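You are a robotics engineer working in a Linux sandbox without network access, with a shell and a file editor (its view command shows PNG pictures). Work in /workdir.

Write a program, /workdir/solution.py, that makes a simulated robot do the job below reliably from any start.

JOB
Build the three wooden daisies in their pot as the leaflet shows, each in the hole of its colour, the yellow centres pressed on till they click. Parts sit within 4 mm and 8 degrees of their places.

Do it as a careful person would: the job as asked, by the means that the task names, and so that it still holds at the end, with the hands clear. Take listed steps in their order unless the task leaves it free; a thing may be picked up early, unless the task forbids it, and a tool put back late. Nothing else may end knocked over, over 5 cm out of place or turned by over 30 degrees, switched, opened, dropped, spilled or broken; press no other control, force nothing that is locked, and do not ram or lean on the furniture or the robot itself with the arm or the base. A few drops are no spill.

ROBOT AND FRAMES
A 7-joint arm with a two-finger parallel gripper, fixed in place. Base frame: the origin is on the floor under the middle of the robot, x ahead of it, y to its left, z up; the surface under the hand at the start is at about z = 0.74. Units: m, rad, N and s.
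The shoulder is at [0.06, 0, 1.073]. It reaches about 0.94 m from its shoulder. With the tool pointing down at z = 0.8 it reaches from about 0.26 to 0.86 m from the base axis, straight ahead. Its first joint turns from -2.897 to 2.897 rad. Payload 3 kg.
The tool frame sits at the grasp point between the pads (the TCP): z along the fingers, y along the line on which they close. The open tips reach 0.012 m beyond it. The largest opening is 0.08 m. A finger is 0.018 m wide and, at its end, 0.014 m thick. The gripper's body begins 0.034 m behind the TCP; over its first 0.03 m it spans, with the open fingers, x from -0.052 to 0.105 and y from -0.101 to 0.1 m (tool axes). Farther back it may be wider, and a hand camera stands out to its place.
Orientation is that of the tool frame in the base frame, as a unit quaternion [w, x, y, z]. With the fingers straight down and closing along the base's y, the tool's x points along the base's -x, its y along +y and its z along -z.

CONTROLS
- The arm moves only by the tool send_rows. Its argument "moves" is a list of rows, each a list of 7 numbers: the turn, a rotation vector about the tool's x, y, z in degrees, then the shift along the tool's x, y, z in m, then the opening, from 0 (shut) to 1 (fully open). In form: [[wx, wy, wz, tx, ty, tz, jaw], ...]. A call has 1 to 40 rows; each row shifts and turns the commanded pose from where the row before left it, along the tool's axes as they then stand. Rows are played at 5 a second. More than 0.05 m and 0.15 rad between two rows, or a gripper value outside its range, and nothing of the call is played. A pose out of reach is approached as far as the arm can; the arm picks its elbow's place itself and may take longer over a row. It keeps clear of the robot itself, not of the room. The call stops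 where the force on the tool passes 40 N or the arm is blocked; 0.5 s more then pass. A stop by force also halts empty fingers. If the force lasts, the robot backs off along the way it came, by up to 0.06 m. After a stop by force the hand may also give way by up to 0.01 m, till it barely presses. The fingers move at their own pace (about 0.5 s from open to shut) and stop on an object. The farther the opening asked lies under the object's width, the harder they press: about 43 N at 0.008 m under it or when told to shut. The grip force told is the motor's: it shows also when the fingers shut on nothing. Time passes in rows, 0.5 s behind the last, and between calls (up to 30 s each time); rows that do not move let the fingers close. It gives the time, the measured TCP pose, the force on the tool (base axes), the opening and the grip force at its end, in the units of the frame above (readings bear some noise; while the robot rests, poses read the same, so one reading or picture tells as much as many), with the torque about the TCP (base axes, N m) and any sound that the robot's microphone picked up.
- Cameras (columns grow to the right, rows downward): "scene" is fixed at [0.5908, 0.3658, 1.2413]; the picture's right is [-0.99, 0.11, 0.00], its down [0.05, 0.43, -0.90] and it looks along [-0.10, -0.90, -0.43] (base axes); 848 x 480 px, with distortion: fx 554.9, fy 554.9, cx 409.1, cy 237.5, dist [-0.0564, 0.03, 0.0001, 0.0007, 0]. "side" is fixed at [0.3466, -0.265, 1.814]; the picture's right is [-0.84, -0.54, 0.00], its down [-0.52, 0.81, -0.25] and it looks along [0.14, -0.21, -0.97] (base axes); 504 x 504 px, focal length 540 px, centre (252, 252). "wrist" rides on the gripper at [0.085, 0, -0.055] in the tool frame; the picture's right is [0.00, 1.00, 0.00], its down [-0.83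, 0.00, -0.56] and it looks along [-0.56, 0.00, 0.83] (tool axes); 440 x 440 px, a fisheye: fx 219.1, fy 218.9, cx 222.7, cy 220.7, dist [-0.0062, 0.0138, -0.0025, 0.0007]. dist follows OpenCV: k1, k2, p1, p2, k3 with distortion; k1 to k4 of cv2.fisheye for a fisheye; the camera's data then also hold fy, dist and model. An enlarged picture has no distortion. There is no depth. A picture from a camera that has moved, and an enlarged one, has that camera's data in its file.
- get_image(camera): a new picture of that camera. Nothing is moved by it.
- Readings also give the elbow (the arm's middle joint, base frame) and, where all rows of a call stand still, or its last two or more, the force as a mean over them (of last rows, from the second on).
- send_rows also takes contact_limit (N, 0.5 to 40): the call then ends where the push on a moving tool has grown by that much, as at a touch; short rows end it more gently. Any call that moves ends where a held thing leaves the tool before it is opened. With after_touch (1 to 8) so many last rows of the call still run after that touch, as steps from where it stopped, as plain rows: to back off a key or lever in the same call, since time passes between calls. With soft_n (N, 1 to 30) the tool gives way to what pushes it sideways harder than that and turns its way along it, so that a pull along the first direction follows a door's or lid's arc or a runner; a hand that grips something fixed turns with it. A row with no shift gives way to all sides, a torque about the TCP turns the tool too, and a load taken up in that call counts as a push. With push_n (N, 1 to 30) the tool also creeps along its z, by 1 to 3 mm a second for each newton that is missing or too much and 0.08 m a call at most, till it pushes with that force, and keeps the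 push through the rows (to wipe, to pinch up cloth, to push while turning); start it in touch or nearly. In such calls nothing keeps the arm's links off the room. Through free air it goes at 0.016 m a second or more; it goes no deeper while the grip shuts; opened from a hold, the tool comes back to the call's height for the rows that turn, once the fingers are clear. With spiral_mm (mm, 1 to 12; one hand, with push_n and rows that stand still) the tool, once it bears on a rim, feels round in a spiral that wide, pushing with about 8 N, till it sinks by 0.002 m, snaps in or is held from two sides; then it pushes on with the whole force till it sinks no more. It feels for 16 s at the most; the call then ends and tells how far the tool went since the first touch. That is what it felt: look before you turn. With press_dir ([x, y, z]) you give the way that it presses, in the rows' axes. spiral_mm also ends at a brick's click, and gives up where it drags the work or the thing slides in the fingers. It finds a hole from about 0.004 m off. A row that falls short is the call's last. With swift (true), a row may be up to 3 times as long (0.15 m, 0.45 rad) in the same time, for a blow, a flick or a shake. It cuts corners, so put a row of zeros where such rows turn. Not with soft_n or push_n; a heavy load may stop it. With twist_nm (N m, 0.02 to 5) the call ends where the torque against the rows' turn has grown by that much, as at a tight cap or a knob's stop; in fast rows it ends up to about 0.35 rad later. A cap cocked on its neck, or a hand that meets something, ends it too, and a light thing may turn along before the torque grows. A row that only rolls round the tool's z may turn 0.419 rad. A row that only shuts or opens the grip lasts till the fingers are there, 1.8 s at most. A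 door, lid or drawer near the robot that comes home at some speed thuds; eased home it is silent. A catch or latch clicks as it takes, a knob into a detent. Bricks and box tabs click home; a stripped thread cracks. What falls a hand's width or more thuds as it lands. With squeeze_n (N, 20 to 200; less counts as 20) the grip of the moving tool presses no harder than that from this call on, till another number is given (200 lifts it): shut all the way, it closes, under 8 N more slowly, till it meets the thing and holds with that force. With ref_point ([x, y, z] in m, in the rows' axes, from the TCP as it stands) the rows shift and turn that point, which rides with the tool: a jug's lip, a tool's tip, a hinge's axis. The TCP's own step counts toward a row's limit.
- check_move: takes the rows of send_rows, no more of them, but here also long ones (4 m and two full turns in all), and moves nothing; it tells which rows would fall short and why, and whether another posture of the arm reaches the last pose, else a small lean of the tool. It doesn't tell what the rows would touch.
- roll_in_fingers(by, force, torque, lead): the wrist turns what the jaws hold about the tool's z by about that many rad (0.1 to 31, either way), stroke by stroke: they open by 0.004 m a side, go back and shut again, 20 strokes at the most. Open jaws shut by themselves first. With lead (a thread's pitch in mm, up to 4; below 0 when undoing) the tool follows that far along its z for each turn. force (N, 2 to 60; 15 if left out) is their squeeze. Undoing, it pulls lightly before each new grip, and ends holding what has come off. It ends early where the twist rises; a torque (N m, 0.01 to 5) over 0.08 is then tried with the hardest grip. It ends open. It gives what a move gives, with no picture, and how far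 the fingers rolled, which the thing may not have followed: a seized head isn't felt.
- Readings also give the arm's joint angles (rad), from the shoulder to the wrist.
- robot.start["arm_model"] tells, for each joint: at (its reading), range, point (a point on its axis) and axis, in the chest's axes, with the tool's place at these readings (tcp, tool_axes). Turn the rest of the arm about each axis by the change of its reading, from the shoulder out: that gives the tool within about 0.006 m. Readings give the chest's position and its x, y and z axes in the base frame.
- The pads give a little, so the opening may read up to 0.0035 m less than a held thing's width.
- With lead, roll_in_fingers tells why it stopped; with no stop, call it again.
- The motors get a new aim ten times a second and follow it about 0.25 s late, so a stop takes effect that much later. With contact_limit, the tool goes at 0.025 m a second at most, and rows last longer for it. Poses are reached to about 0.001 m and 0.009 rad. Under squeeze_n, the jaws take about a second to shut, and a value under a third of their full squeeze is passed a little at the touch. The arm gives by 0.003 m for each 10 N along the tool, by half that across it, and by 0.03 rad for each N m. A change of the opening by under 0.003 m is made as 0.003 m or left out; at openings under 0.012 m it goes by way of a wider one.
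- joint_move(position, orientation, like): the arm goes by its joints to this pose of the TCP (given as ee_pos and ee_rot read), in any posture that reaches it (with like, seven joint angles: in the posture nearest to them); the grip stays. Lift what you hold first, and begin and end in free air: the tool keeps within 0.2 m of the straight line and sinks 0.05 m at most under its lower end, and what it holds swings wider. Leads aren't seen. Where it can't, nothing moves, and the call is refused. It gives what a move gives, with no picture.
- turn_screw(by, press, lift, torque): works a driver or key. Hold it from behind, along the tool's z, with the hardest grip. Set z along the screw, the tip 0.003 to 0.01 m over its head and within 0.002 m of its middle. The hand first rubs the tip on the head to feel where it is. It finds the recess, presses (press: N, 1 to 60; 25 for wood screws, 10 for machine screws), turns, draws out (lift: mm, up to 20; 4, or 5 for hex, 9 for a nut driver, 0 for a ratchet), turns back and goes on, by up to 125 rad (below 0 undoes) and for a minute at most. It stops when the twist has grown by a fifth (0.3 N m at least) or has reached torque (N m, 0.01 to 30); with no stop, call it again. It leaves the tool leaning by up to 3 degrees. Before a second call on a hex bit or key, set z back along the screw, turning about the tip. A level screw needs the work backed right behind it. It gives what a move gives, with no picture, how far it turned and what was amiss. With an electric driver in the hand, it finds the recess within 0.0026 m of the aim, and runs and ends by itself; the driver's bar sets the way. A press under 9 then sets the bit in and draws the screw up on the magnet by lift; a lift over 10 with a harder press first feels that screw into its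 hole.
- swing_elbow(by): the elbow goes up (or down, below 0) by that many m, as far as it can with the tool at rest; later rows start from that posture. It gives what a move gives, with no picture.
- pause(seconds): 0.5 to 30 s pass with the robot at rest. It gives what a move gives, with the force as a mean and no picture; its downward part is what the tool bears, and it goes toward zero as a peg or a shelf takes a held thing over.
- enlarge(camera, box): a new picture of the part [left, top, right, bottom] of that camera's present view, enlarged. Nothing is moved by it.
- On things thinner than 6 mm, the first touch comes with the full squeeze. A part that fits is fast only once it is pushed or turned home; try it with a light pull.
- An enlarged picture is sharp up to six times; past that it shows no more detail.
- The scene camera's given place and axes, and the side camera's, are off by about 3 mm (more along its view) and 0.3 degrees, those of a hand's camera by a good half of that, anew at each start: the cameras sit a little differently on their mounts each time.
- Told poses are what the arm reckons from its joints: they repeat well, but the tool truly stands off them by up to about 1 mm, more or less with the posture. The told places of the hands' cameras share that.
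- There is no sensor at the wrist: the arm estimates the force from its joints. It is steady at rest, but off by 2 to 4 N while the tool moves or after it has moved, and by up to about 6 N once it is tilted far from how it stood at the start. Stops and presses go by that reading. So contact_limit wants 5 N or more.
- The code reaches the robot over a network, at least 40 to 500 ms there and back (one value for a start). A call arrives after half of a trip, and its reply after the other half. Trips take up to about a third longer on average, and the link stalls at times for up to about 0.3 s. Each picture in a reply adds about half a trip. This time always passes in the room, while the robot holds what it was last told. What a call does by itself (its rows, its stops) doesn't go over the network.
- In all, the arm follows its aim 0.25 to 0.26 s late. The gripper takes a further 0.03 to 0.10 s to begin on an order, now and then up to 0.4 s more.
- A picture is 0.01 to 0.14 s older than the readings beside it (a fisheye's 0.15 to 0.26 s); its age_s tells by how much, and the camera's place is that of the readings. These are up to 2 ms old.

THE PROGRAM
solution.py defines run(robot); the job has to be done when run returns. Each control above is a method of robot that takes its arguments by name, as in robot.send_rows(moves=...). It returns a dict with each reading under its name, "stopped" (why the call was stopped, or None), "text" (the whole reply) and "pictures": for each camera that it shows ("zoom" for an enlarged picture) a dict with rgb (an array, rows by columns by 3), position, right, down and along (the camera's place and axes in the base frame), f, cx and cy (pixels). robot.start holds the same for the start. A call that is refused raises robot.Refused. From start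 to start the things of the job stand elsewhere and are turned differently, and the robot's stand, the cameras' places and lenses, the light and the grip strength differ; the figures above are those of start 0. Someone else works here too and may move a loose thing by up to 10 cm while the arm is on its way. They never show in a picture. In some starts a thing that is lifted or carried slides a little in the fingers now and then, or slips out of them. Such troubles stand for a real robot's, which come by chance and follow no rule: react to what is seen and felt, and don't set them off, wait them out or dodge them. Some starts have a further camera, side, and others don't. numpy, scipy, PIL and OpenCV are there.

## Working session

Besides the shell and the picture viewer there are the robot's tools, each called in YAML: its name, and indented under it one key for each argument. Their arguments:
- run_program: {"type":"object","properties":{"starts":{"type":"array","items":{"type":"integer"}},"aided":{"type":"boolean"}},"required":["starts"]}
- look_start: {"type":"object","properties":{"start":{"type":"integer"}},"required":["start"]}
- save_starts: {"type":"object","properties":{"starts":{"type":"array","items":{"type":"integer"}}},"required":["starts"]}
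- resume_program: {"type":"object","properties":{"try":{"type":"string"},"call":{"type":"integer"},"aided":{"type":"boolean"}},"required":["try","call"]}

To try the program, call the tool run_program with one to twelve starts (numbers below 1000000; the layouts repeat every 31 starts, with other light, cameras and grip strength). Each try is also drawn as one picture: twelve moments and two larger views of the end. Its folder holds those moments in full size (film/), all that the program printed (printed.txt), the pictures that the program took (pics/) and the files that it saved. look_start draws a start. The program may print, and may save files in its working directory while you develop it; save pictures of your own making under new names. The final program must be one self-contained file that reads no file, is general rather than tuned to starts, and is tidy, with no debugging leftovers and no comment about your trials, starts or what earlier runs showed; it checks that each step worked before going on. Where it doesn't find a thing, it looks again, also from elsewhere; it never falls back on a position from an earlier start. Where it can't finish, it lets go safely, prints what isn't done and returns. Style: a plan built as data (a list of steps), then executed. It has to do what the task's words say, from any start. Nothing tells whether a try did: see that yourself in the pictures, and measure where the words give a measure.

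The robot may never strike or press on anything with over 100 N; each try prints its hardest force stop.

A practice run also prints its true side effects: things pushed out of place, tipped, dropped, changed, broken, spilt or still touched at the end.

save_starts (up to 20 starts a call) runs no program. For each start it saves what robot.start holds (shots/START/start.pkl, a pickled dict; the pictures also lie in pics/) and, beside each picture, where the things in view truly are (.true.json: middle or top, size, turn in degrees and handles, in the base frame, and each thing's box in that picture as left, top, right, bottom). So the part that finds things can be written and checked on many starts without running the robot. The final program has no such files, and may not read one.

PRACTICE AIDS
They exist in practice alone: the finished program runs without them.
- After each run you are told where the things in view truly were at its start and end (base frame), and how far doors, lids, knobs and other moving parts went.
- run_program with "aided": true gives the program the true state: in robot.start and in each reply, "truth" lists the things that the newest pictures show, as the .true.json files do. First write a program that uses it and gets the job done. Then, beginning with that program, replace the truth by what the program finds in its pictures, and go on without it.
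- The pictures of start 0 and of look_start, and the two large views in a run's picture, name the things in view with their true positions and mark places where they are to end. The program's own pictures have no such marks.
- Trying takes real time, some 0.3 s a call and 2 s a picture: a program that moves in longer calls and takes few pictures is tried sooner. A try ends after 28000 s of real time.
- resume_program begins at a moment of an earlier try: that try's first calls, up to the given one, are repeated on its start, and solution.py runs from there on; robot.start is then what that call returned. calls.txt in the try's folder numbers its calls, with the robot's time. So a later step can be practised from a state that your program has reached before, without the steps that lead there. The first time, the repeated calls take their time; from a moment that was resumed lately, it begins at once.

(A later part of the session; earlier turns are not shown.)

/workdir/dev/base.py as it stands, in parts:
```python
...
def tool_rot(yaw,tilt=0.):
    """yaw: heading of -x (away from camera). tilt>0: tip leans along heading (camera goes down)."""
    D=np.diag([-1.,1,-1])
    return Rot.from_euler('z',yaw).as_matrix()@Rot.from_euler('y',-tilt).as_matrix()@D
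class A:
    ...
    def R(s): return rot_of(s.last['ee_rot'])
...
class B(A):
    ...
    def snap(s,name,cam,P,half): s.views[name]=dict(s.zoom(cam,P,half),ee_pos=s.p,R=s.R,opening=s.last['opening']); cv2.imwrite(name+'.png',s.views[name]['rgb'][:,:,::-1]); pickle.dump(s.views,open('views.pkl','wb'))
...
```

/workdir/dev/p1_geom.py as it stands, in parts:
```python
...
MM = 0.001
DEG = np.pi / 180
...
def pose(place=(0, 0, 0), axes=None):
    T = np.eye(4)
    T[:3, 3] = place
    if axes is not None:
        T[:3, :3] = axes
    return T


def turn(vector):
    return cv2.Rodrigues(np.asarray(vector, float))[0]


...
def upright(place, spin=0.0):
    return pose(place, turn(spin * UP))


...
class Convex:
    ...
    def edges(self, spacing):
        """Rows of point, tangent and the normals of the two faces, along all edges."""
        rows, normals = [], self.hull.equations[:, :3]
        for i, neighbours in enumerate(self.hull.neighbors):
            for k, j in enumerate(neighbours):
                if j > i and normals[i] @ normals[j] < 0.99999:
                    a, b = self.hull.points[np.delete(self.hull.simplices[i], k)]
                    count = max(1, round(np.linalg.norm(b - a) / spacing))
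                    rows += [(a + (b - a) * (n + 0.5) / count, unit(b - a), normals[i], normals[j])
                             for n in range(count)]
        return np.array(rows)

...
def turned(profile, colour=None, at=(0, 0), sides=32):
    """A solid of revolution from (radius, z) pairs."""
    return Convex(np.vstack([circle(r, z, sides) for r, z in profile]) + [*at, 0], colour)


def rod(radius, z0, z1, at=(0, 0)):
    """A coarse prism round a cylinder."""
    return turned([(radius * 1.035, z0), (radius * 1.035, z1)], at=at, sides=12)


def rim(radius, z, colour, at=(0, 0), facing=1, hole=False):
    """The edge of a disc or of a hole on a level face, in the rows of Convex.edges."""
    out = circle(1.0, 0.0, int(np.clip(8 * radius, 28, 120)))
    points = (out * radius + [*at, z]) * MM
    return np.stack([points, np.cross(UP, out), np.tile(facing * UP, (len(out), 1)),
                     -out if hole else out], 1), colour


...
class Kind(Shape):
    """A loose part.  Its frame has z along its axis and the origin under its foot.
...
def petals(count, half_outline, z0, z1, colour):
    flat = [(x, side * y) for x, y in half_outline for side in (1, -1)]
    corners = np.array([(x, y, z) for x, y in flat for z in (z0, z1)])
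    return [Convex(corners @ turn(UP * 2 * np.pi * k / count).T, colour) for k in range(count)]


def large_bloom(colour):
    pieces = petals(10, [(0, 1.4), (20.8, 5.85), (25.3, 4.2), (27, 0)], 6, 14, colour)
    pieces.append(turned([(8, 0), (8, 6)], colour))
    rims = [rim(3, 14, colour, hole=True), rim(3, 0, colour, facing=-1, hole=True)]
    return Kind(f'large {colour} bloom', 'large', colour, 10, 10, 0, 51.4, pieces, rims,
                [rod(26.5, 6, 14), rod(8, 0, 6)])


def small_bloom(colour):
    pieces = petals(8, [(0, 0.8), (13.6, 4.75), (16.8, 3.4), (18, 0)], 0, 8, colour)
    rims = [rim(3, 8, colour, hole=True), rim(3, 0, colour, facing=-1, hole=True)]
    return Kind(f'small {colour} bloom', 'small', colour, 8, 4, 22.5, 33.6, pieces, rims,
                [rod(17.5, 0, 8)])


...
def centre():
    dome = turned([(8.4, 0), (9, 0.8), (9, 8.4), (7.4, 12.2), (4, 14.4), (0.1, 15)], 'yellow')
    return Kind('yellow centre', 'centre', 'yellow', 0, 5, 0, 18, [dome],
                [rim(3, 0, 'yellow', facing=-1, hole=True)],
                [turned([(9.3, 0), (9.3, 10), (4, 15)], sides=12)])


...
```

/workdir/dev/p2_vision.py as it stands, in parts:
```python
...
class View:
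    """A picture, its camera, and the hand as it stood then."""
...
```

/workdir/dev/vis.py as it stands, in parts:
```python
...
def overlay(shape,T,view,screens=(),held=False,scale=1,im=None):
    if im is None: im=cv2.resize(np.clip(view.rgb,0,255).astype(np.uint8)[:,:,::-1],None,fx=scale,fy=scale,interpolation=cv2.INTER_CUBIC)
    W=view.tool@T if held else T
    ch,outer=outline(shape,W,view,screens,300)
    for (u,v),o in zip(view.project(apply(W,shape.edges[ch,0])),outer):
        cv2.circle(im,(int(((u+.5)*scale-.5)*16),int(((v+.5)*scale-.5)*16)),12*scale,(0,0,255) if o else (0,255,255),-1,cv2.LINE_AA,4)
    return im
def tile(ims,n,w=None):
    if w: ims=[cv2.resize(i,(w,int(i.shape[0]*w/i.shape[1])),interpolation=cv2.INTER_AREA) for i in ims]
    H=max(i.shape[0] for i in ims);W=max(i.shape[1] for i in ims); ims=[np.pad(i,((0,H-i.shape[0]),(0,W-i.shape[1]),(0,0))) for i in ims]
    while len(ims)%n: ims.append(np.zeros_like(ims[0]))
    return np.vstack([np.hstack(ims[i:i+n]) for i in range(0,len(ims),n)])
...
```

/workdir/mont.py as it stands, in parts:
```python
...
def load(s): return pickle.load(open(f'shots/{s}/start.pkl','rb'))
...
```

View /tmp/a.png

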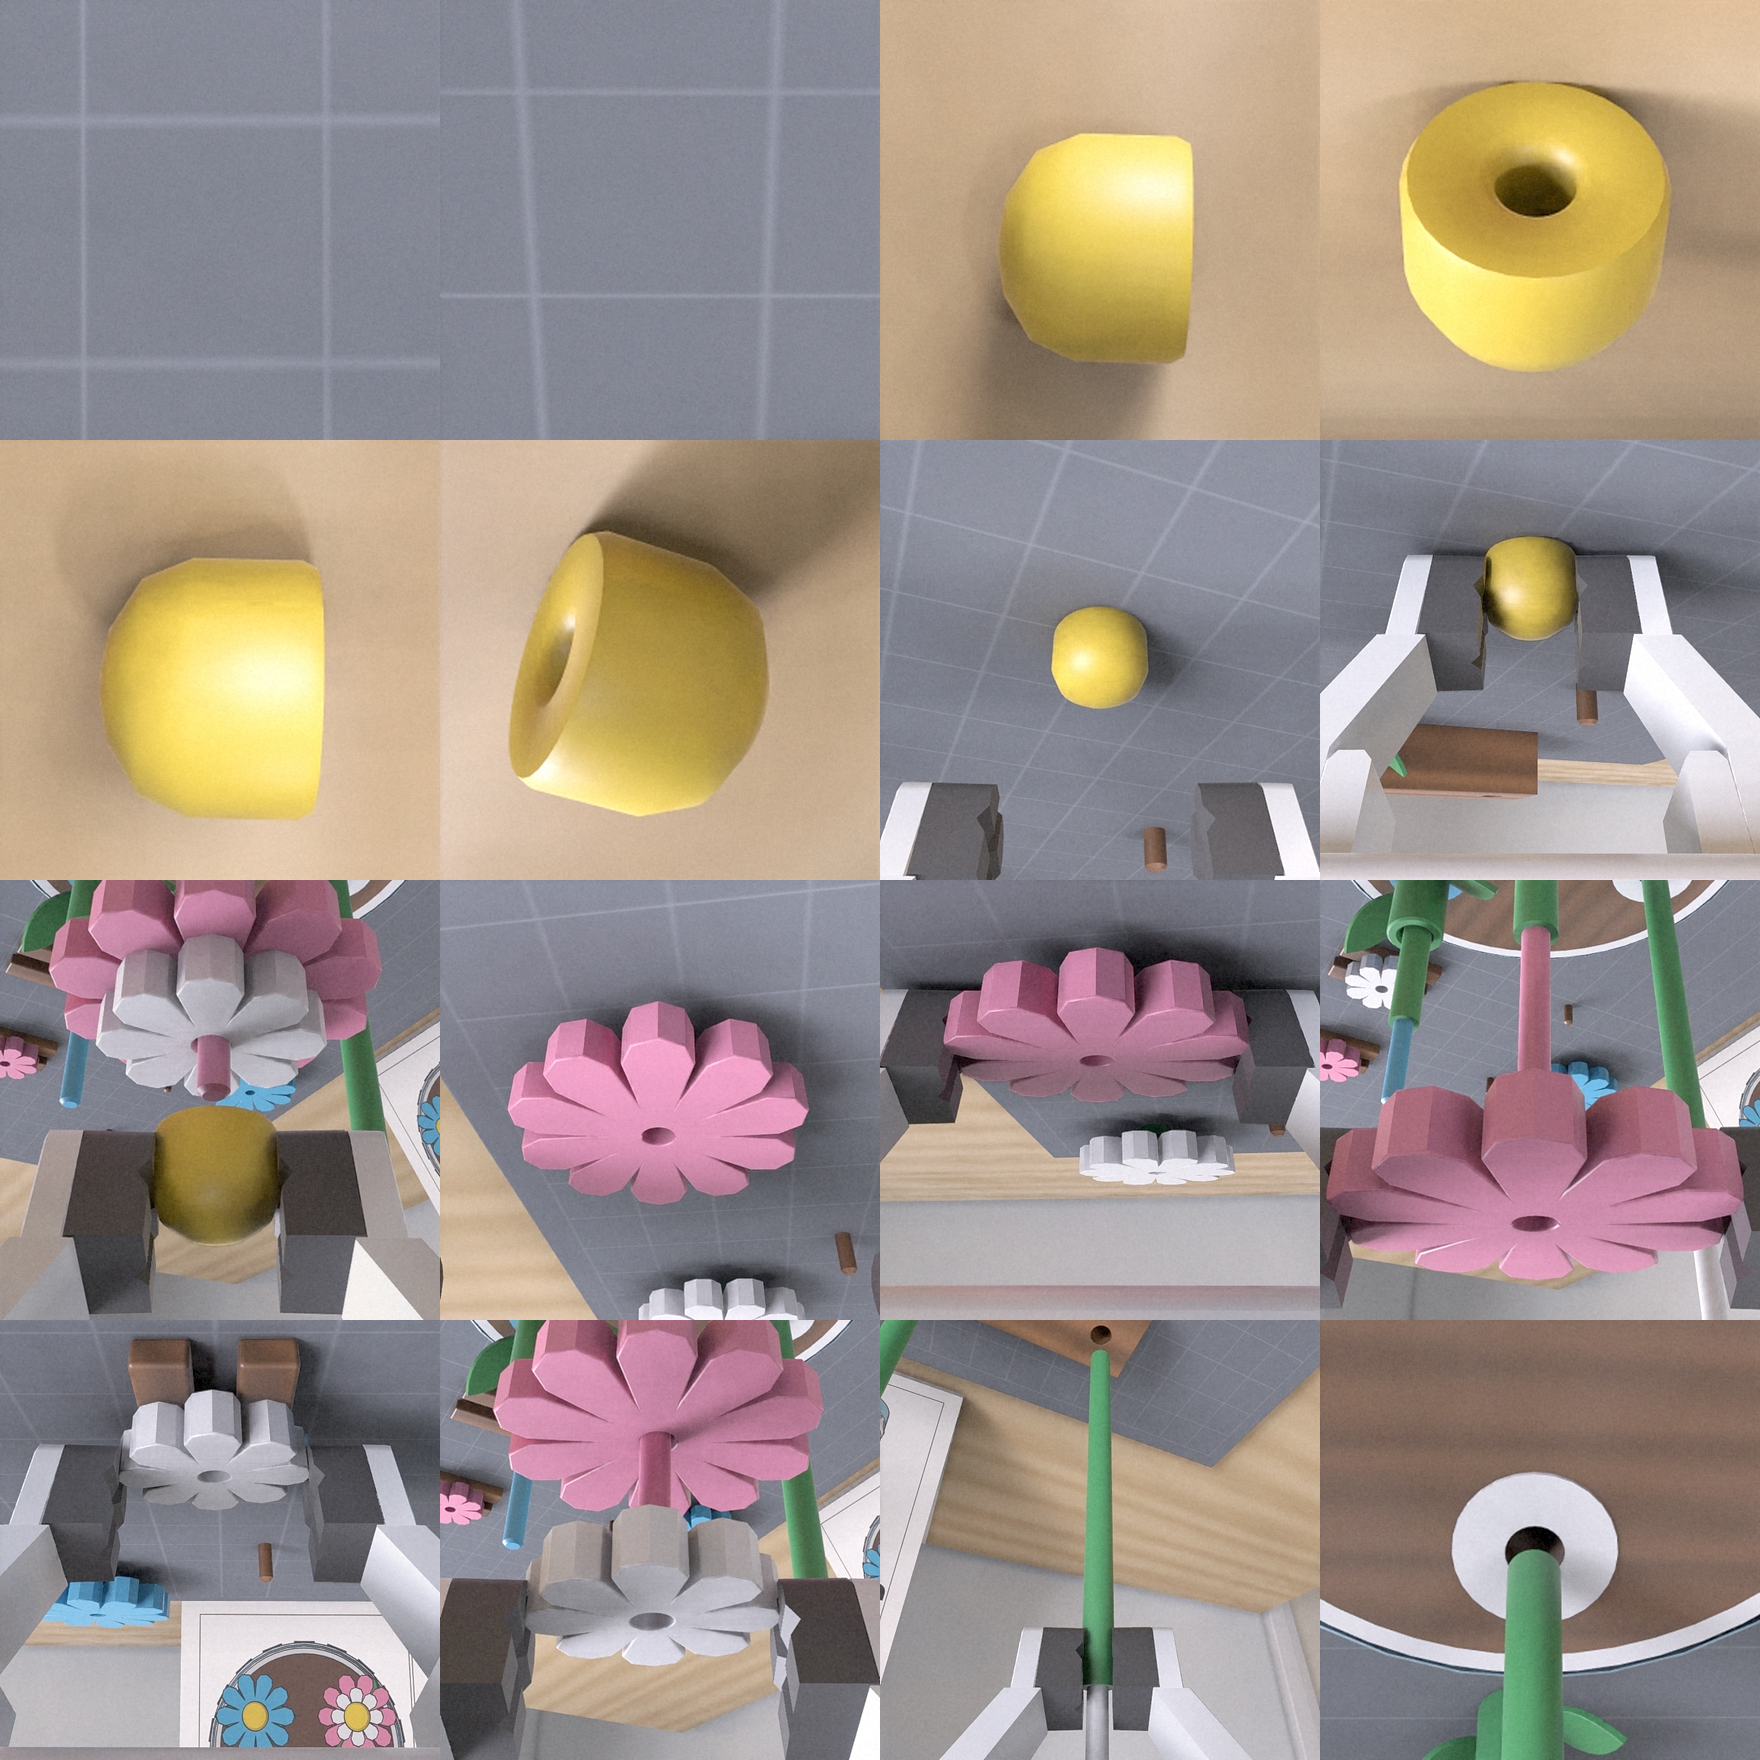

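View /tmp/b.png

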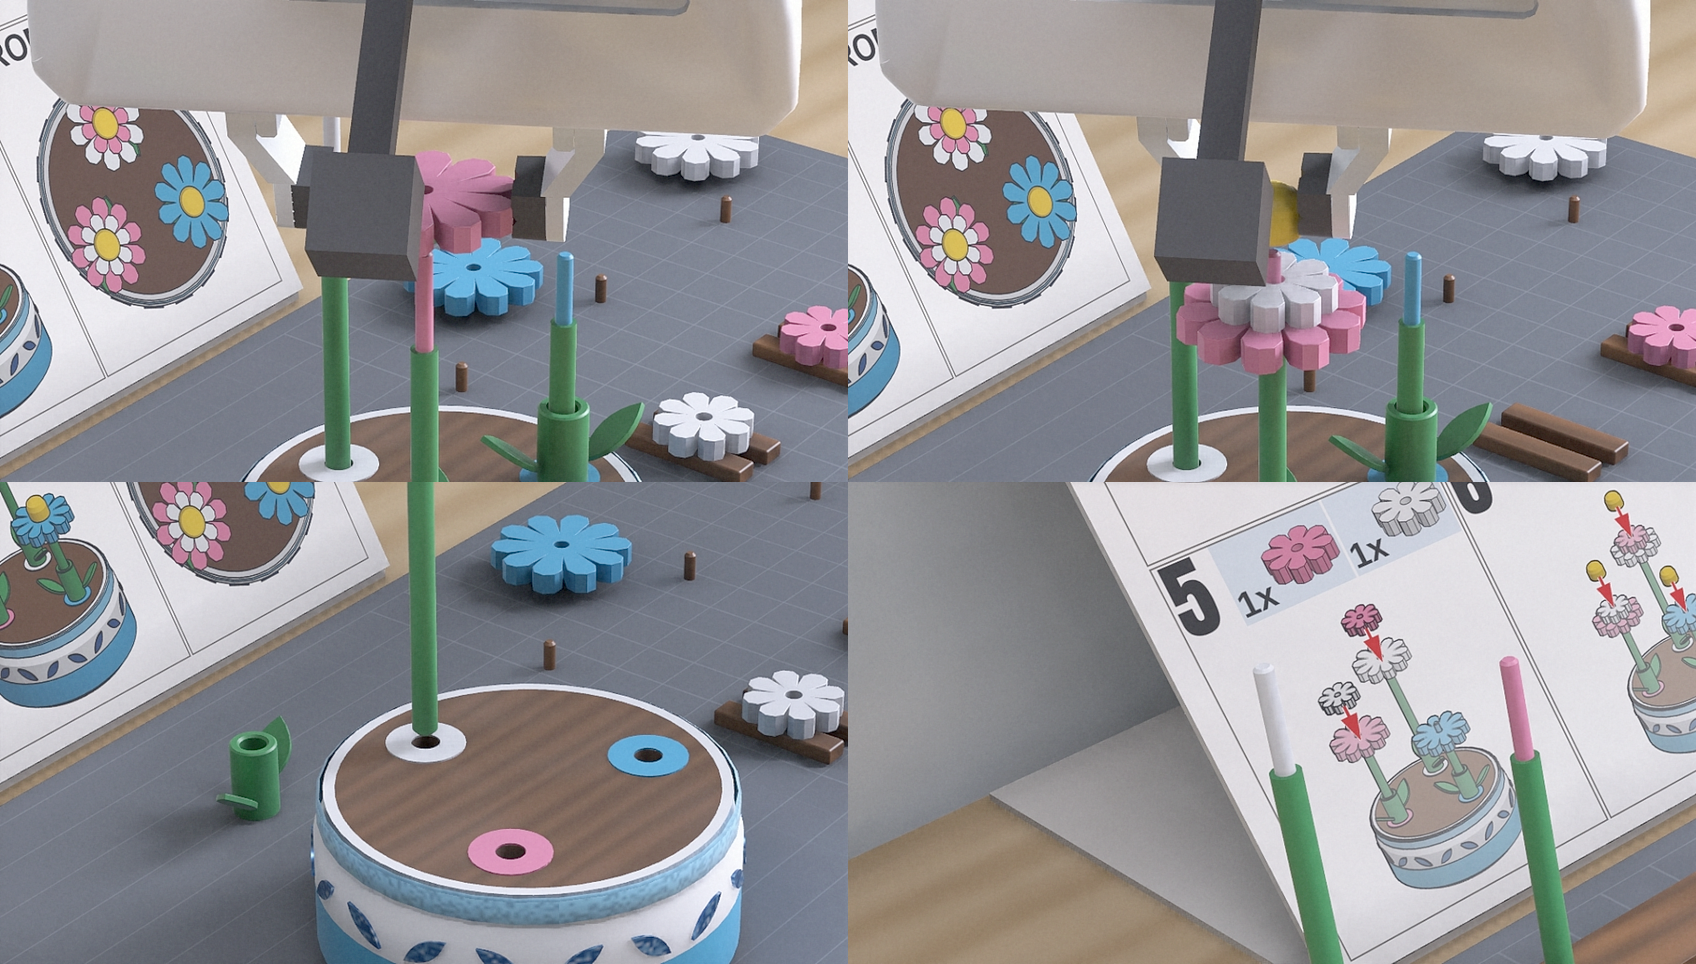

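```bash
cd /workdir; sed -i 's/count = max(1, round(np.linalg.norm(b - a) \/ spacing))/count = round(np.linalg.norm(b - a) \/ spacing + 0.1)/' dev/p1_geom.py
cat > dev/opt.py <<'E'
for f in ('p1_geom','p2_vision','vis'): exec(open(f'/workdir/dev/{f}.py').read())
v=pickle.load(open('runs/006_start1/views.pkl','rb')); w=pickle.load(open('runs/008_start1/views.pkl','rb')); u=pickle.load(open('runs/007_start1/views.pkl','rb'))
def VW(d):
    return View(d,tool=pose(d['ee_pos'],d['R']),opening=d['opening']) if 'R' in d else View(d)
def optimise(mk,p,st,data,lee=(2,2,2,1,1,3),out='/tmp/a.png',n=3,wd=600,its=6):
    p=np.array(p,float); st=np.array(st,float)
    def sc(p,upd=False):
        k=mk(*p); tot=[]
        for d in data:
            T,s=fit(k,d[1],[d[0]],lee,reach=(5 if upd==2 else 1.0)*MM,most=400); tot.append(s)
            if upd: d[1]=T
        if upd: print(np.round(tot,2))
        return np.mean(tot)
    sc(p,2); best=sc(p,1); print(best)
    for it in range(its):
        for i in range(len(p)):
            for sg in (1,-1):
                while st[i]:
                    q=p.copy(); q[i]+=sg*st[i]; s=sc(q)
                    if s>best+3e-4: p,best=q,s
                    else: break
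        best=sc(p,1); print(p,best,flush=True)
        if it%2: st/=2
    k=mk(*p); cv2.imwrite(out,tile([overlay(k,T,V,scale=1) for V,T in data],n,wd))
    for V,T in data: print(ps(T))
E
cat > /tmp/t5.py <<'E'
exec(open('dev/opt.py').read())
def mk(r0,z0,R,z1,r2,z2,r3,z3,hr,hz):
    dome = turned([(r0, 0), (R, z0), (R, z1), (r2, z2), (r3, z3), (0.1, 15)], 'yellow')
    return Kind('yellow centre', 'centre', 'yellow', 0, 5, 0, 18, [dome],[rim(hr, hz, 'yellow', facing=-1, hole=True)],[turned([(9.3, 0), (9.3, 10), (4, 15)], sides=12)])
L=pose((.488-.0075,.351,.749),turn([0,np.pi/2,0]))
data=[[View(v[n]),L] for n in ('lying','lying_a','lying_b','lying_c')]
T=pose(w['4_g']['ee_pos'],w['4_g']['R']); P=T[:3,3].copy(); P[2]=.749
data+=[[VW(w['4_pre']),upright(P)],[VW(w['4_g']),upright(P)]]
optimise(mk,[8.4,.8,9,8.4,7.4,12.2,4,14.4,3,0.5],[.2,.2,.1,.4,.2,.2,.4,.2,.2,.3],data,lee=(2,2,2,4,4,4))
E
cat > /tmp/t6.py <<'E'
exec(open('dev/opt.py').read())
def mk(y0,x1,y1,x2,y2,z0,hub,hole):
    colour='pink'
    pieces = petals(10, [(0, y0), (x1,y1), (x2,y2), (27, 0)], z0, 14, colour)
    pieces.append(turned([(hub, 0), (hub, z0)], colour))
    rims = [rim(hole, 14, colour, hole=True), rim(hole, 0, colour, facing=-1, hole=True)]
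    return Kind(f'large {colour} bloom', 'large', colour, 10, 10, 0, 51.4, pieces, rims,[rod(26.5, 6, 14), rod(8, 0, 6)])
A=upright((.7,-.297,.749),173*DEG)
data=[[View(v['large']),A],[View(v['large_s']),A],[VW(w['2_pre']),A],[VW(w['2_g']),A]]
optimise(mk,[1.4,20.8,5.85,25.3,4.2,6,8,3],[.2,.3,.2,.3,.2,.4,0,.1],data,out='/tmp/b.png',n=4,wd=440,its=4)
def mk(y0,x1,y1,x2,y2,hole):
    colour='white'
    pieces = petals(8, [(0, y0), (x1,y1), (x2,y2), (18, 0)], 0, 8, colour)
    rims = [rim(hole, 8, colour, hole=True), rim(hole, 0, colour, facing=-1, hole=True)]
    return Kind(f'small {colour} bloom', 'small', colour, 8, 4, 22.5, 33.6, pieces, rims,[rod(17.5, 0, 8)])
A=upright((.685,-.09,.755),0)
data=[[View(v['small']),A],[View(v['small_s']),A],[VW(w['3_pre']),A],[VW(w['3_g']),A]]
optimise(mk,[.8,13.6,4.75,16.8,3.4,3],[.2,.3,.2,.3,.2,.1],data,out='/tmp/c.png',n=4,wd=440,its=4)
E
python3 /tmp/t5.py > /tmp/o5 2>&1 & python3 /tmp/t6.py; wait; cat /tmp/o5; python3 - <<'E'
import cv2,numpy as np
a,b,c=[cv2.imread(f'/tmp/{n}.png') for n in 'abc']
a=cv2.resize(a,(1320,880)); a=np.pad(a,((0,0),(0,440),(0,0)))
cv2.imwrite('/tmp/a.png',np.vstack([a,b,c]))
E
```

```text
[0.82 0.77 0.72 0.62]
[0.82 0.77 0.72 0.62]
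0.7367585053228483
[0.86 0.82 0.76 0.63]
[ 1.   20.8   5.85 25.3   4.2   6.4   8.    2.9 ] 0.7656811646687995
[0.85 0.82 0.75 0.63]
[ 1.   20.8   5.85 25.3   4.2   6.4   8.    2.9 ] 0.7655030521885583
[0.85 0.82 0.75 0.63]
[ 1.   20.8   5.85 25.3   4.2   6.4   8.    2.9 ] 0.7652690420790396
[0.85 0.82 0.75 0.63]
[ 1.   20.8   5.85 25.3   4.2   6.4   8.    2.9 ] 0.7652585696788275
[ 699.16 -298.79  750.05] lean 0.3 spin 172.8
[ 700.7  -297.65  750.75] lean 0.1 spin 172.9
[ 700.59 -297.84  750.85] lean 0.1 spin 172.9
[ 700.44 -298.    751.03] lean 0.2 spin 172.9
[0.88 0.75 0.71 0.61]
[0.89 0.75 0.71 0.61]
0.7388543486911214
[0.95 0.76 0.73 0.62]
[ 1.2  13.6   4.75 16.8   3.4   2.9 ] 0.7652538239888252
[0.95 0.76 0.73 0.62]
[ 1.2  13.6   4.75 16.8   3.4   2.9 ] 0.7652771459554408
[0.96 0.76 0.73 0.62]
[ 1.1  13.6   4.75 16.8   3.4   2.85] 0.7678098399281343
[0.96 0.76 0.73 0.62]
[ 1.1  13.6   4.75 16.8   3.5   2.85] 0.7682932453192729
[684.01 -91.43 755.97] lean 0.6 spin 0.1
[685.93 -90.59 756.9 ] lean 0.2 spin 0.3
[686.17 -90.72 756.73] lean 0.2 spin 0.2
[686.51 -91.05 757.06] lean 1.2 spin 0.2
[0.53 0.5  0.46 0.32 0.71 0.56]
[0.54 0.5  0.46 0.32 0.71 0.54]
0.5100339740975816
[0.58 0.56 0.52 0.38 0.72 0.61]
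[ 8.6  1.   9.1  8.8  7.4 12.4  4.  14.4  2.8  0.5] 0.5626492126725835
[0.56 0.56 0.52 0.39 0.72 0.59]
[ 8.6  1.   9.1  8.8  7.4 12.4  4.  14.4  2.8  0.5] 0.5575301022892215
[0.58 0.56 0.52 0.39 0.72 0.6 ]
[ 8.6  1.   9.1  8.8  7.4 12.4  4.  14.4  2.7  0.5] 0.5615030771430561
[0.57 0.55 0.52 0.38 0.74 0.61]
[ 8.6   1.    9.05  8.8   7.4  12.3   4.   14.4   2.7   0.5 ] 0.5631790552638297
[0.58 0.55 0.53 0.38 0.74 0.61]
[ 8.6    1.     9.075  8.8    7.4   12.3    4.    14.4    2.7    0.5  ] 0.5642322491302045
[0.58 0.55 0.52 0.38 0.74 0.61]
[ 8.6    1.05   9.075  8.8    7.4   12.3    4.    14.4    2.7    0.5  ] 0.5647165995312355
[481.11 351.97 747.73] lean 90.2 spin -4.5
[481.59 350.47 749.93] lean 89.9 spin -3.0
[481.59 352.81 749.6 ] lean 89.9 spin -1.4
[479.98 349.84 749.78] lean 89.8 spin -0.4
[600.05 308.43 750.72] lean 1.6 spin 1.6
[601.74 307.82 751.23] lean 2.5 spin -2.3
```

View /tmp/a.png

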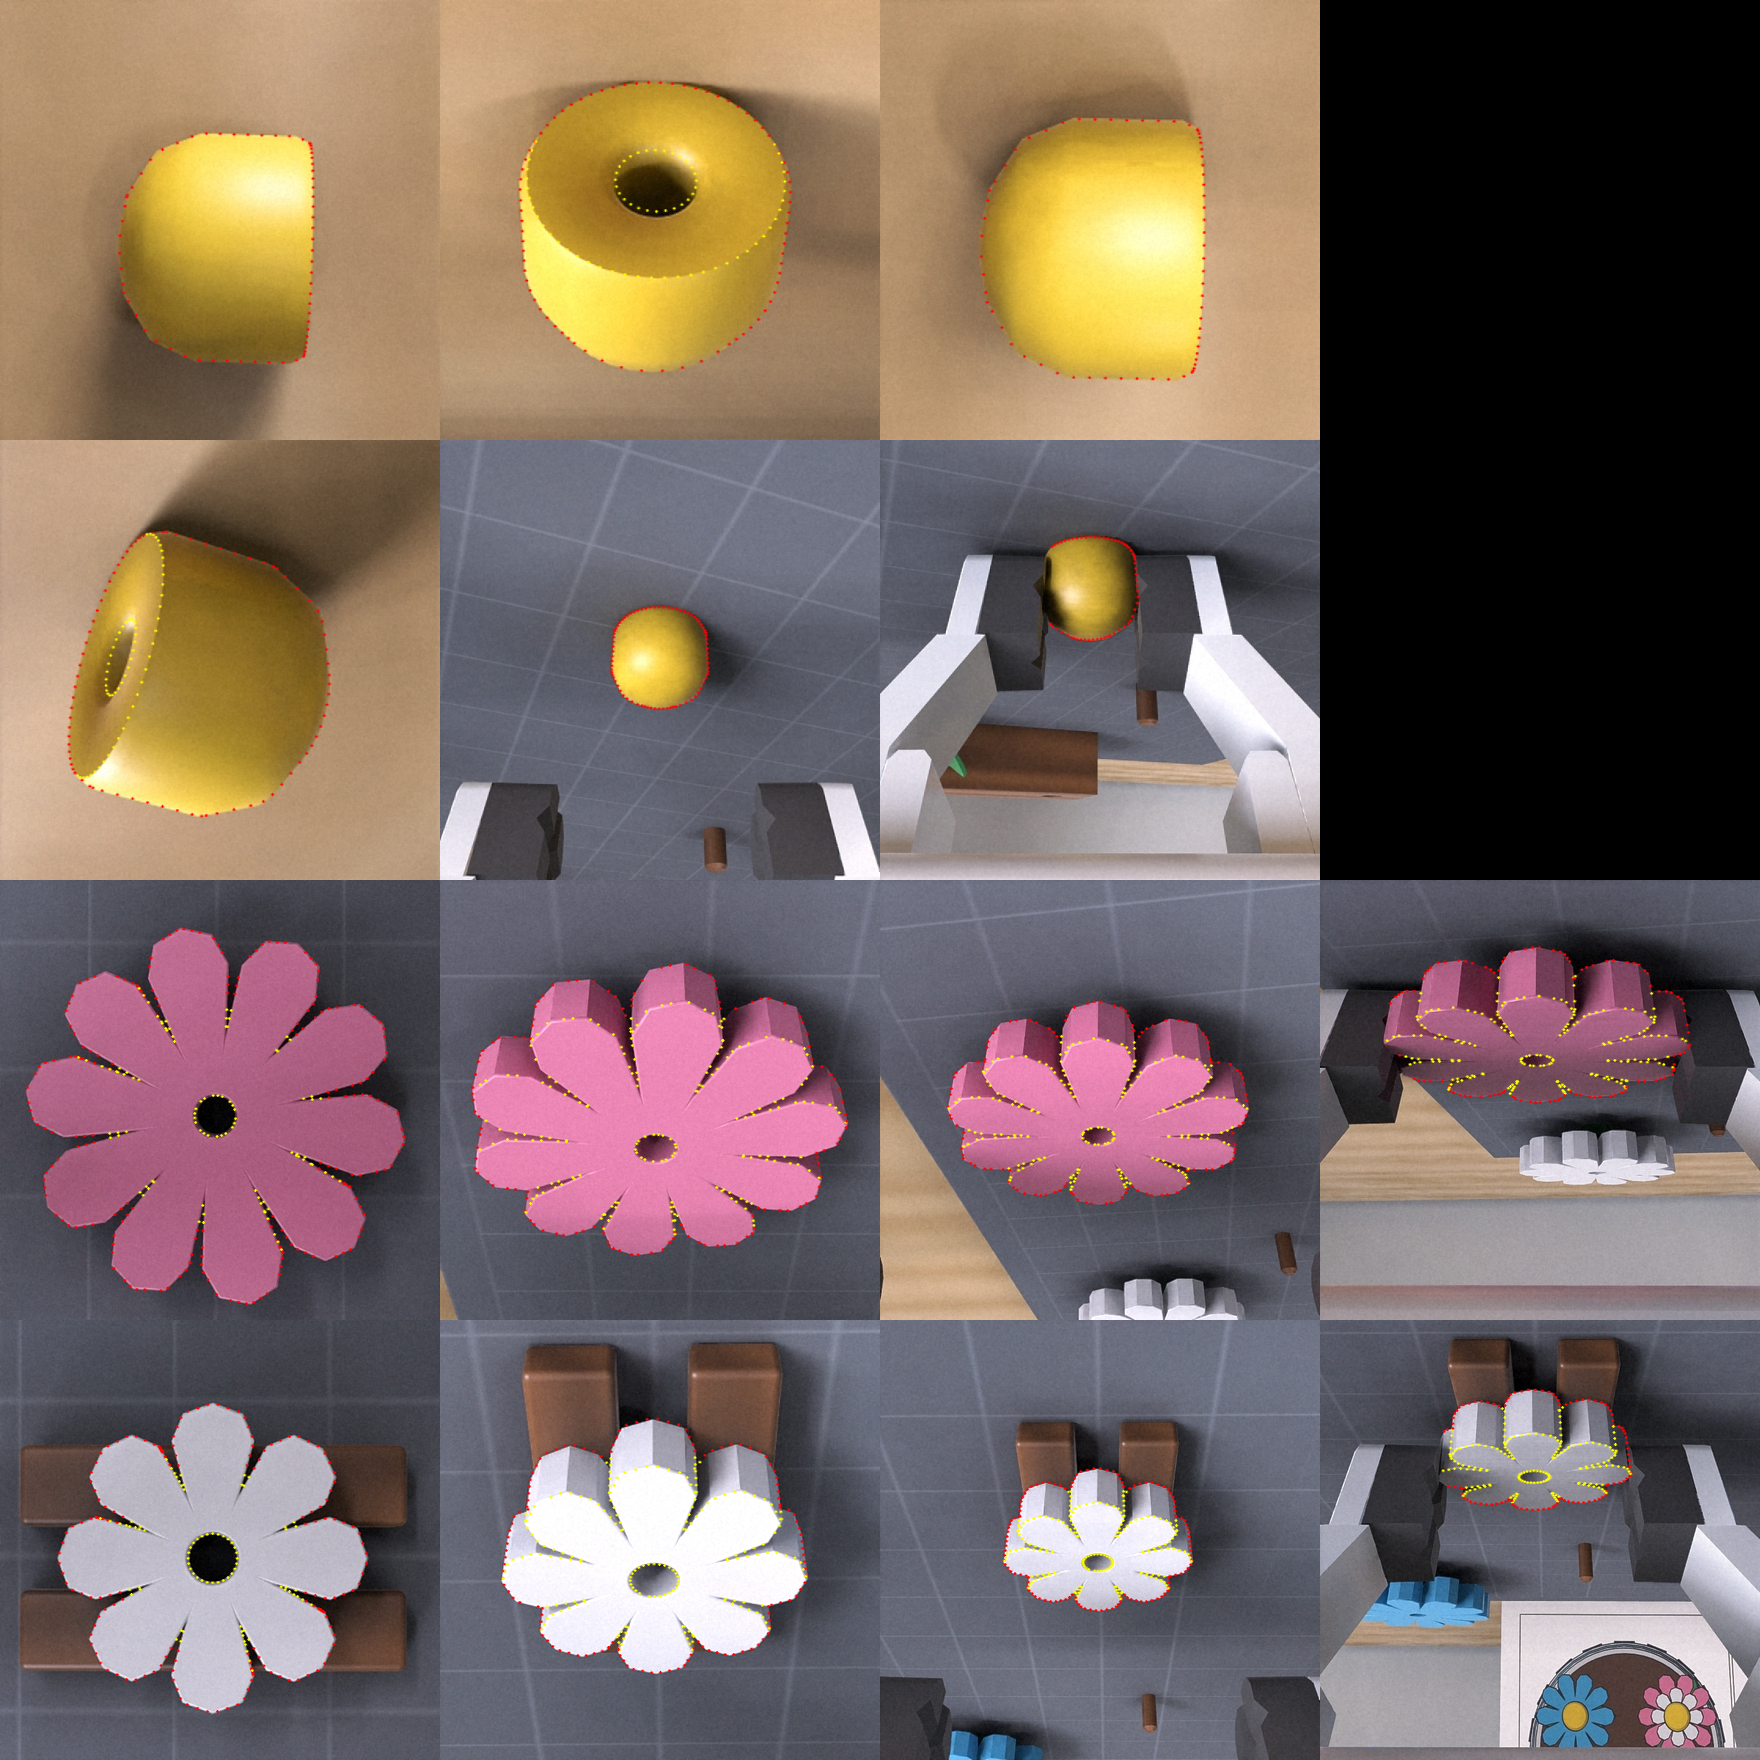

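```bash
cd /workdir; python3 - <<'E'
s=open('dev/p1_geom.py').read()
s=s.replace("[(0, 1.4), (20.8, 5.85), (25.3, 4.2), (27, 0)], 6, 14","[(0, 1.0), (20.8, 5.85), (25.3, 4.2), (27, 0)], 6.2, 14").replace("turned([(8, 0), (8, 6)], colour)","turned([(8, 0), (8, 6.2)], colour)")
s=s.replace("[(0, 0.8), (13.6, 4.75), (16.8, 3.4), (18, 0)]","[(0, 1.1), (13.6, 4.75), (16.8, 3.45), (18, 0)]")
s=s.replace("rim(3, 14, colour, hole=True), rim(3, 0,","rim(2.9, 14, colour, hole=True), rim(2.9, 0,").replace("rim(3, 8, colour, hole=True), rim(3, 0,","rim(2.9, 8, colour, hole=True), rim(2.9, 0,")
s=s.replace("[(8.4, 0), (9, 0.8), (9, 8.4), (7.4, 12.2), (4, 14.4), (0.1, 15)]","[(8.55, 0), (9, 1), (9, 8.8), (7.4, 12.3), (4, 14.4), (0.1, 15)]").replace("rim(3, 0, 'yellow'","rim(2.7, 0.7, 'yellow'")
open('dev/p1_geom.py','w').write(s)
E
python3 tab.py | head -20 | sed 's/lesl/S/g; s/dace/C/g; s/lablbl/Lb/; s/lapibl/Lp/; s/lawhbl/Lw/'
```

```text
- 0 board [ 0.474 -0.516] -135.0: C(-150,-110,9 y0 r55) C(-220,-109,9 y0 r57) C(-249,-264,0 y18 r43) Lb(-58,123,9 y-17 r78) Lp(332,-22,9 y52 r75) Lw(326,116,9 y-41 r87) S(-151,60,9 y-155 r72) S(-115,7,9 y-144 r67) S(-355,116,9 y-13 r82)
- 1 board [0.7  0.07] -90.0: C(-150,-110,9 y0 r57) C(-239,-101,9 y-63 r62) C(-281,-212,0 y-2 TILT90 r55) Lb(206,120,9 y58 r77) Lp(367,-0,9 y-97 r71) Lw(362,118,9 y175 r81) S(6,99,9 y22 r74) S(-217,59,9 y-10 r76) S(-255,-9,9 y-15 r71)
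- 2 board [ 0.65 -0.08] -90.0: C(144,-112,9 y43 r53) C(-286,-209,-6 y163 TILT112 r43) C(-185,-312,0 y73 r30) Lb(126,112,9 y-112 r73) Lp(314,-34,9 y-3 r68) Lw(322,49,9 y117 r75) S(-37,95,9 y151 r69) S(-220,-10,9 y90 r60) S(-261,158,9 y-161 r77)
- 3 board [0.65 0.12] -90.0: C(37,-141,9 y-38 r46) C(-235,-120,9 y121 r59) C(-183,-278,0 y-25 r43) Lb(14,117,9 y-56 r71) Lp(306,40,9 y7 r66) Lw(419,32,-5 y86 TILT27 r69) S(-153,55,9 y33 r70) S(-204,-25,9 y-11 r65) S(-339,-10,9 y106 r74)
- 4 board [0.65 0.07] -90.0: C(-150,-110,9 y0 r53) C(-236,-153,9 y-64 r53) C(-365,-89,9 y6 r66) Lb(56,110,9 y53 r70) Lp(371,6,9 y-29 r67) Lw(247,104,9 y-132 r72) S(-25,139,9 y102 r74) S(-173,44,9 y8 r68) S(-283,149,9 y66 r82)
- 5 board [0.7  0.12] -90.0: C(158,-127,9 y-141 r51) C(-241,-143,9 y0 r61) C(-251,-238,0 y-180 r55) Lb(172,105,9 y-46 r75) Lp(254,120,9 y107 r77) Lw(360,-18,9 y171 r67) S(-127,40,9 y85 r72) S(-220,-10,9 y90 r72) S(-336,31,9 y-57 r81) lost(-290,100,13 y0 r85) mest(-220,100,13 y0 r81) shst(-150,100,13 y0 r79) smpibl(245,-15,15 y0 r64) smwhbl(160,-15,15 y0 r63)
- 6 board [ 0.65 -0.03] -90.0: C(-150,-110,9 y0 r49) C(-212,-244,0 y22 r39) C(-287,-155,9 y-166 r51) Lb(-34,115,9 y170 r71) Lp(334,19,9 y107 r71) Lw(279,177,-10 y36 TILT28 r83) S(-139,137,9 y10 r74) S(-220,-10,9 y90 r61) S(-291,48,9 y-152 r69)
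- 7 board [ 0.7  -0.08] -90.0: C(-150,-110,9 y0 r53) C(-277,-190,0 y-42 r49) C(-290,-110,9 y0 r57) Lb(-58,123,9 y138 r76) Lp(406,52,9 y-13 r85) Lw(273,161,9 y-9 r88) S(-165,51,9 y121 r70) S(25,147,9 y14 r79) S(-339,157,9 y-44 r84)
- 8 board [ 0.65 -0.08] -90.0: C(-150,-110,9 y0 r49) C(-234,-262,0 y-134 r36) C(-282,-88,9 y2 r54) Lb(145,80,9 y0 r71) Lp(356,65,9 y-132 r79) Lw(282,176,-10 y-153 TILT29 r85) S(-73,116,9 y30 r71) S(-119,-1,9 y145 r59) S(-300,44,9 y170 r67)
- 9 board [ 0.65 -0.08] -90.0: C(-150,-110,9 y0 r49) C(-238,-179,0 y31 r44) C(-387,-94,9 y159 r58) Lb(59,129,9 y-64 r73) Lp(401,92,9 y113 r83) Lw(267,99,9 y116 r77) S(-112,134,9 y-1 r72) S(121,16,9 y92 r64) S(-267,11,9 y-103 r63)
- 10 board [ 0.7  -0.03] -90.0: C(22,-124,9 y-96 r52) C(-255,-152,9 y-97 r54) C(-266,-90,9 y41 r60) Lb(73,139,9 y179 r79) Lp(268,132,9 y88 r83) Lw(348,51,9 y-33 r79) S(-131,59,9 y-28 r71) S(-104,117,9 y-47 r76) S(-275,56,9 y-27 r74)
- 11 board [ 0.65 -0.03] -90.0: C(98,-52,9 y52 r55) C(-296,-116,9 y57 r54) C(-242,-146,9 y-94 r49) Lb(93,109,9 y-77 r71) Lp(396,38,9 y-8 r76) Lw(261,137,9 y-75 r78) S(-68,73,9 y4 r66) S(18,71,9 y10 r66) S(-289,56,9 y21 r70)
- 12 board [0.7  0.02] -90.0: C(-150,-110,9 y0 r56) C(-275,-272,0 y70 r47) C(-367,-85,9 y169 r68) Lb(115,121,9 y171 r77) Lp(399,94,9 y-114 r83) Lw(279,76,9 y63 r76) S(-174,26,9 y88 r69) S(-97,80,9 y21 r73) S(-354,-26,9 y-65 r72)
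- 13 board [0.65 0.07] -90.0: C(-150,-110,9 y0 r53) C(-235,-147,9 y140 r54) C(-238,-303,0 y44 r42) Lb(122,61,9 y119 r65) Lp(322,-38,9 y-176 r61) Lw(382,59,9 y168 r72) S(126,136,9 y-179 r73) S(-104,111,9 y115 r72) S(-234,5,9 y71 r67)
- 14 board [0.65 0.07] -90.0: C(110,-150,9 y-112 r44) C(-239,-152,9 y177 r54) C(-295,-99,9 y-155 r61) Lb(124,106,9 y40 r70) Lp(269,167,9 y78 r78) Lw(371,-25,9 y-144 r64) S(7,117,9 y56 r71) S(-209,5,9 y-92 r66) S(-338,162,9 y-57 r86)
- 15 board [ 0.7  -0.08] -90.0: C(-150,-110,9 y0 r53) C(-274,-152,9 y-55 r53) C(-282,-96,9 y104 r58) Lb(-32,121,9 y97 r76) Lp(317,-7,9 y-166 r75) Lw(334,142,9 y70 r88) S(-185,-22,9 y-168 r63) S(-108,54,9 y-162 r69) S(-334,34,9 y-88 r72)
- 16 board [0.7  0.02] -90.0: C(-150,-110,9 y0 r56) C(-244,-90,9 y165 r61) C(-274,-144,9 y65 r58) Lb(113,100,9 y135 r75) Lp(272,169,9 y-155 r85) Lw(332,-37,9 y137 r68) S(-135,46,9 y-130 r70) S(-220,-10,9 y90 r67) S(-335,157,9 y-127 r87)
- 17 board [0.65 0.07] -90.0: C(-150,-110,9 y0 r53) C(-251,-91,9 y-102 r59) C(-211,-227,0 y-2 r46) Lb(-21,106,9 y-112 r70) Lp(378,-14,9 y-49 r65) Lw(340,113,9 y-129 r75) S(-107,97,9 y-103 r71) S(-220,-10,9 y90 r65) S(-256,24,9 y-75 r70)
- 18 board [ 0.403 -0.516] -135.0: C(-150,-110,9 y0 r50) C(-244,-213,-4 y6 TILT90 r41) C(-301,-92,9 y68 r55) Lb(-113,50,9 y-104 r66) Lp(336,-13,9 y-63 r75) Lw(271,181,-5 y-17 TILT11 r88) S(18,98,9 y129 r72) S(-188,152,9 y165 r76) S(-384,-2,9 y53 r66) lost(-290,101,13 y0 r73) mest(-220,100,13 y0 r71) shst(-150,101,13 y0 r71) smpibl(245,-15,15 y0 r70) smwhbl(160,-15,15 y0 r66)
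- 19 board [0.7  0.07] -90.0: C(102,-106,9 y-89 r53) C(-268,-216,0 y167 r54) C(-270,-145,9 y7 r60) Lb(214,116,9 y-108 r77) Lp(295,154,9 y-102 r83) Lw(385,92,9 y-37 r80) S(-121,-11,9 y1 r66) S(-184,34,9 y17 r72) S(-355,139,9 y122 r89)
```

```bash
cd /workdir; python3 - <<'E'
import pickle,numpy as np
np.set_printoptions(precision=4,suppress=True,linewidth=170)
for s in (0,1,2,5,18,33,47):
    d=pickle.load(open(f'shots/{s}/start.pkl','rb'))
    print(s,d['ee_pos'],d['chest position'],d['joint angles'],list(d['pictures']))
print(d.keys()); print(d['arm_model']); print(d['chest axes'])
print({k:v for k,v in d['pictures']['wrist'].items() if k!='rgb'})
E
```

```text
0 [0.244, -0.4849, 1.0968] [-0.0, -0.0001, 1.073] [-1.155, -0.103, -0.051, 2.122, -0.003, 1.124, -1.203] ['scene', 'wrist', 'side']
1 [0.5182, -0.0417, 1.0713] [-0.0001, -0.0001, 1.0732] [-0.052, -0.26, -0.038, 2.356, -0.012, 1.045, -0.082] ['scene', 'wrist', 'side']
2 [0.4131, -0.0366, 1.0242] [0.0, -0.0001, 1.073] [-0.091, -0.548, -0.014, 2.735, -0.007, 0.953, -0.098] ['scene', 'wrist', 'side']
5 [0.3947, -0.0201, 1.112] [0.0, -0.0, 1.0732] [0.007, -0.709, -0.058, 2.611, -0.038, 1.237, -0.023] ['scene', 'wrist', 'side']
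18 [0.5221, -0.1371, 1.0882] [0.0001, -0.0, 1.0729] [0.126, -0.225, -0.391, 2.258, -0.096, 1.096, -0.213] ['scene', 'wrist', 'side']
33 [0.443, 0.2708, 1.0402] [0.0, 0.0, 1.0731] [0.613, -0.199, 0.003, 2.377, 0.0, 0.962, 0.614] ['scene', 'wrist', 'side']
47 [0.4182, 0.2463, 1.0769] [0.0001, -0.0001, 1.0731] [0.597, -0.346, 0.005, 2.423, 0.002, 1.063, 0.6] ['scene', 'wrist', 'side']
dict_keys(['stopped', 'text', 'clock', 'ee_pos', 'ee_rot', 'ft_force', 'wrist_torque', 'opening', 'finger_force', 'joint angles', 'elbow', 'chest position', 'chest axes', 'pictures', 'arm_model'])
{'at': [0.5969, -0.34523, 0.00559, 2.42322, 0.00192, 1.06325, 0.60074], 'range': [[-2.86234, 2.86234], [-1.72788, 1.72788], [-2.86234, 2.86234], [0.10472, 3.03687], [-2.86234, 2.86234], [-0.57596, 3.12414], [-3.64774, 2.07694]], 'point': [[0.06, 0.0, 0.0], [0.06, 0.0, 0.0], [-0.0284, -0.0601, 0.2974], [0.0355, -0.0161, 0.3253], [0.3453, 0.1965, 0.2109], [0.3453, 0.1965, 0.2109], [0.4179, 0.2463, 0.1039]], 'axis': [[0.0, 0.0, 1.0], [-0.5621, 0.8271, 0.0], [-0.2799, -0.1902, 0.941], [-0.5664, 0.8242, -0.0019], [0.7209, 0.4943, -0.4857], [-0.5656, 0.8247, -0.0001], [0.0004, 0.0001, -1.0]], 'slides': [False, False, False, False, False, False, False], 'tcp': [0.418, 0.2463, 0.0039], 'tool_axes': [[-1.0, -0.0004, -0.0004], [-0.0004, 1.0, 0.0001], [0.0004, 0.0001, -1.0]]}
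[[1.0, 0.0, 0.0], [0.0, 1.0, 0.0], [0.0, 0.0, 1.0]]
{'position': array([0.3326, 0.2463, 1.1323]), 'right': array([-0.0003,  1.    ,  0.0003]), 'down': array([0.827 , 0.0001, 0.5623]), 'along': array([ 0.5623,  0.0004, -0.827 ]), 'f': 219.1, 'cx': 222.7, 'cy': 220.7, 'fy': 218.9, 'dist': array([-0.0062,  0.0138, -0.0025,  0.0007]), 'model': 'fisheye', 'age_s': 0.173}
```

```bash
cd /workdir; cat > dev/e7.py <<'E'
def run(robot):
    a=B(robot); log=[]
    a.jaw=1.
    def rec():
        log.append((a.p,a.R,a.last['joint angles'])); pickle.dump(log,open('q.pkl','wb'))
    def go(p,h,t,n=3):
        p0=a.cp.copy(); p=np.array(p,float)
        for k in range(1,n+1):
            f=k/n; a.go(p0+(p-p0)*f,tool_rot(np.radians(go.h+(h-go.h)*f),np.radians(go.t+(t-go.t)*f))); rec()
        go.h,go.t=h,t; print(p,h,t,np.round(a.last['joint angles'],2))
    go.h=go.t=0; rec()
    go((.5,0,1.05),0,0)
    go((.5,0,.92),0,-34)
    T=a.R
    for side in (1,-1): a.snap(f'f{side}','wrist',a.p+a.R@np.array([.009,side*.047,.003]),38)
    go((.45,.25,.9),0,-45); go((.45,.25,.9),90,-45,6); go((.45,.25,.9),180,-45,6)
    for side in (1,-1): a.snap(f'g{side}','wrist',a.p+a.R@np.array([.009,side*.047,.003]),38)
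    go((.6,.3,.97),190,-20,4); go((.82,.42,.95),205,-45,6); go((.82,.42,.95),175,-45,4); go((.6,.3,.95),175,-45,6)
    go((.6,.2,.98),120,0,4); go((.6,.1,.98),0,20,4); go((.6,.1,.98),-60,45,4); go((.6,.1,1.0),-60,-30,4); go((.6,.1,1.0),90,-80,8); go((.6,.1,1.0),0,0,6)
E
cat dev/base.py dev/e7.py > solution.py
```

```text
(no output)
```

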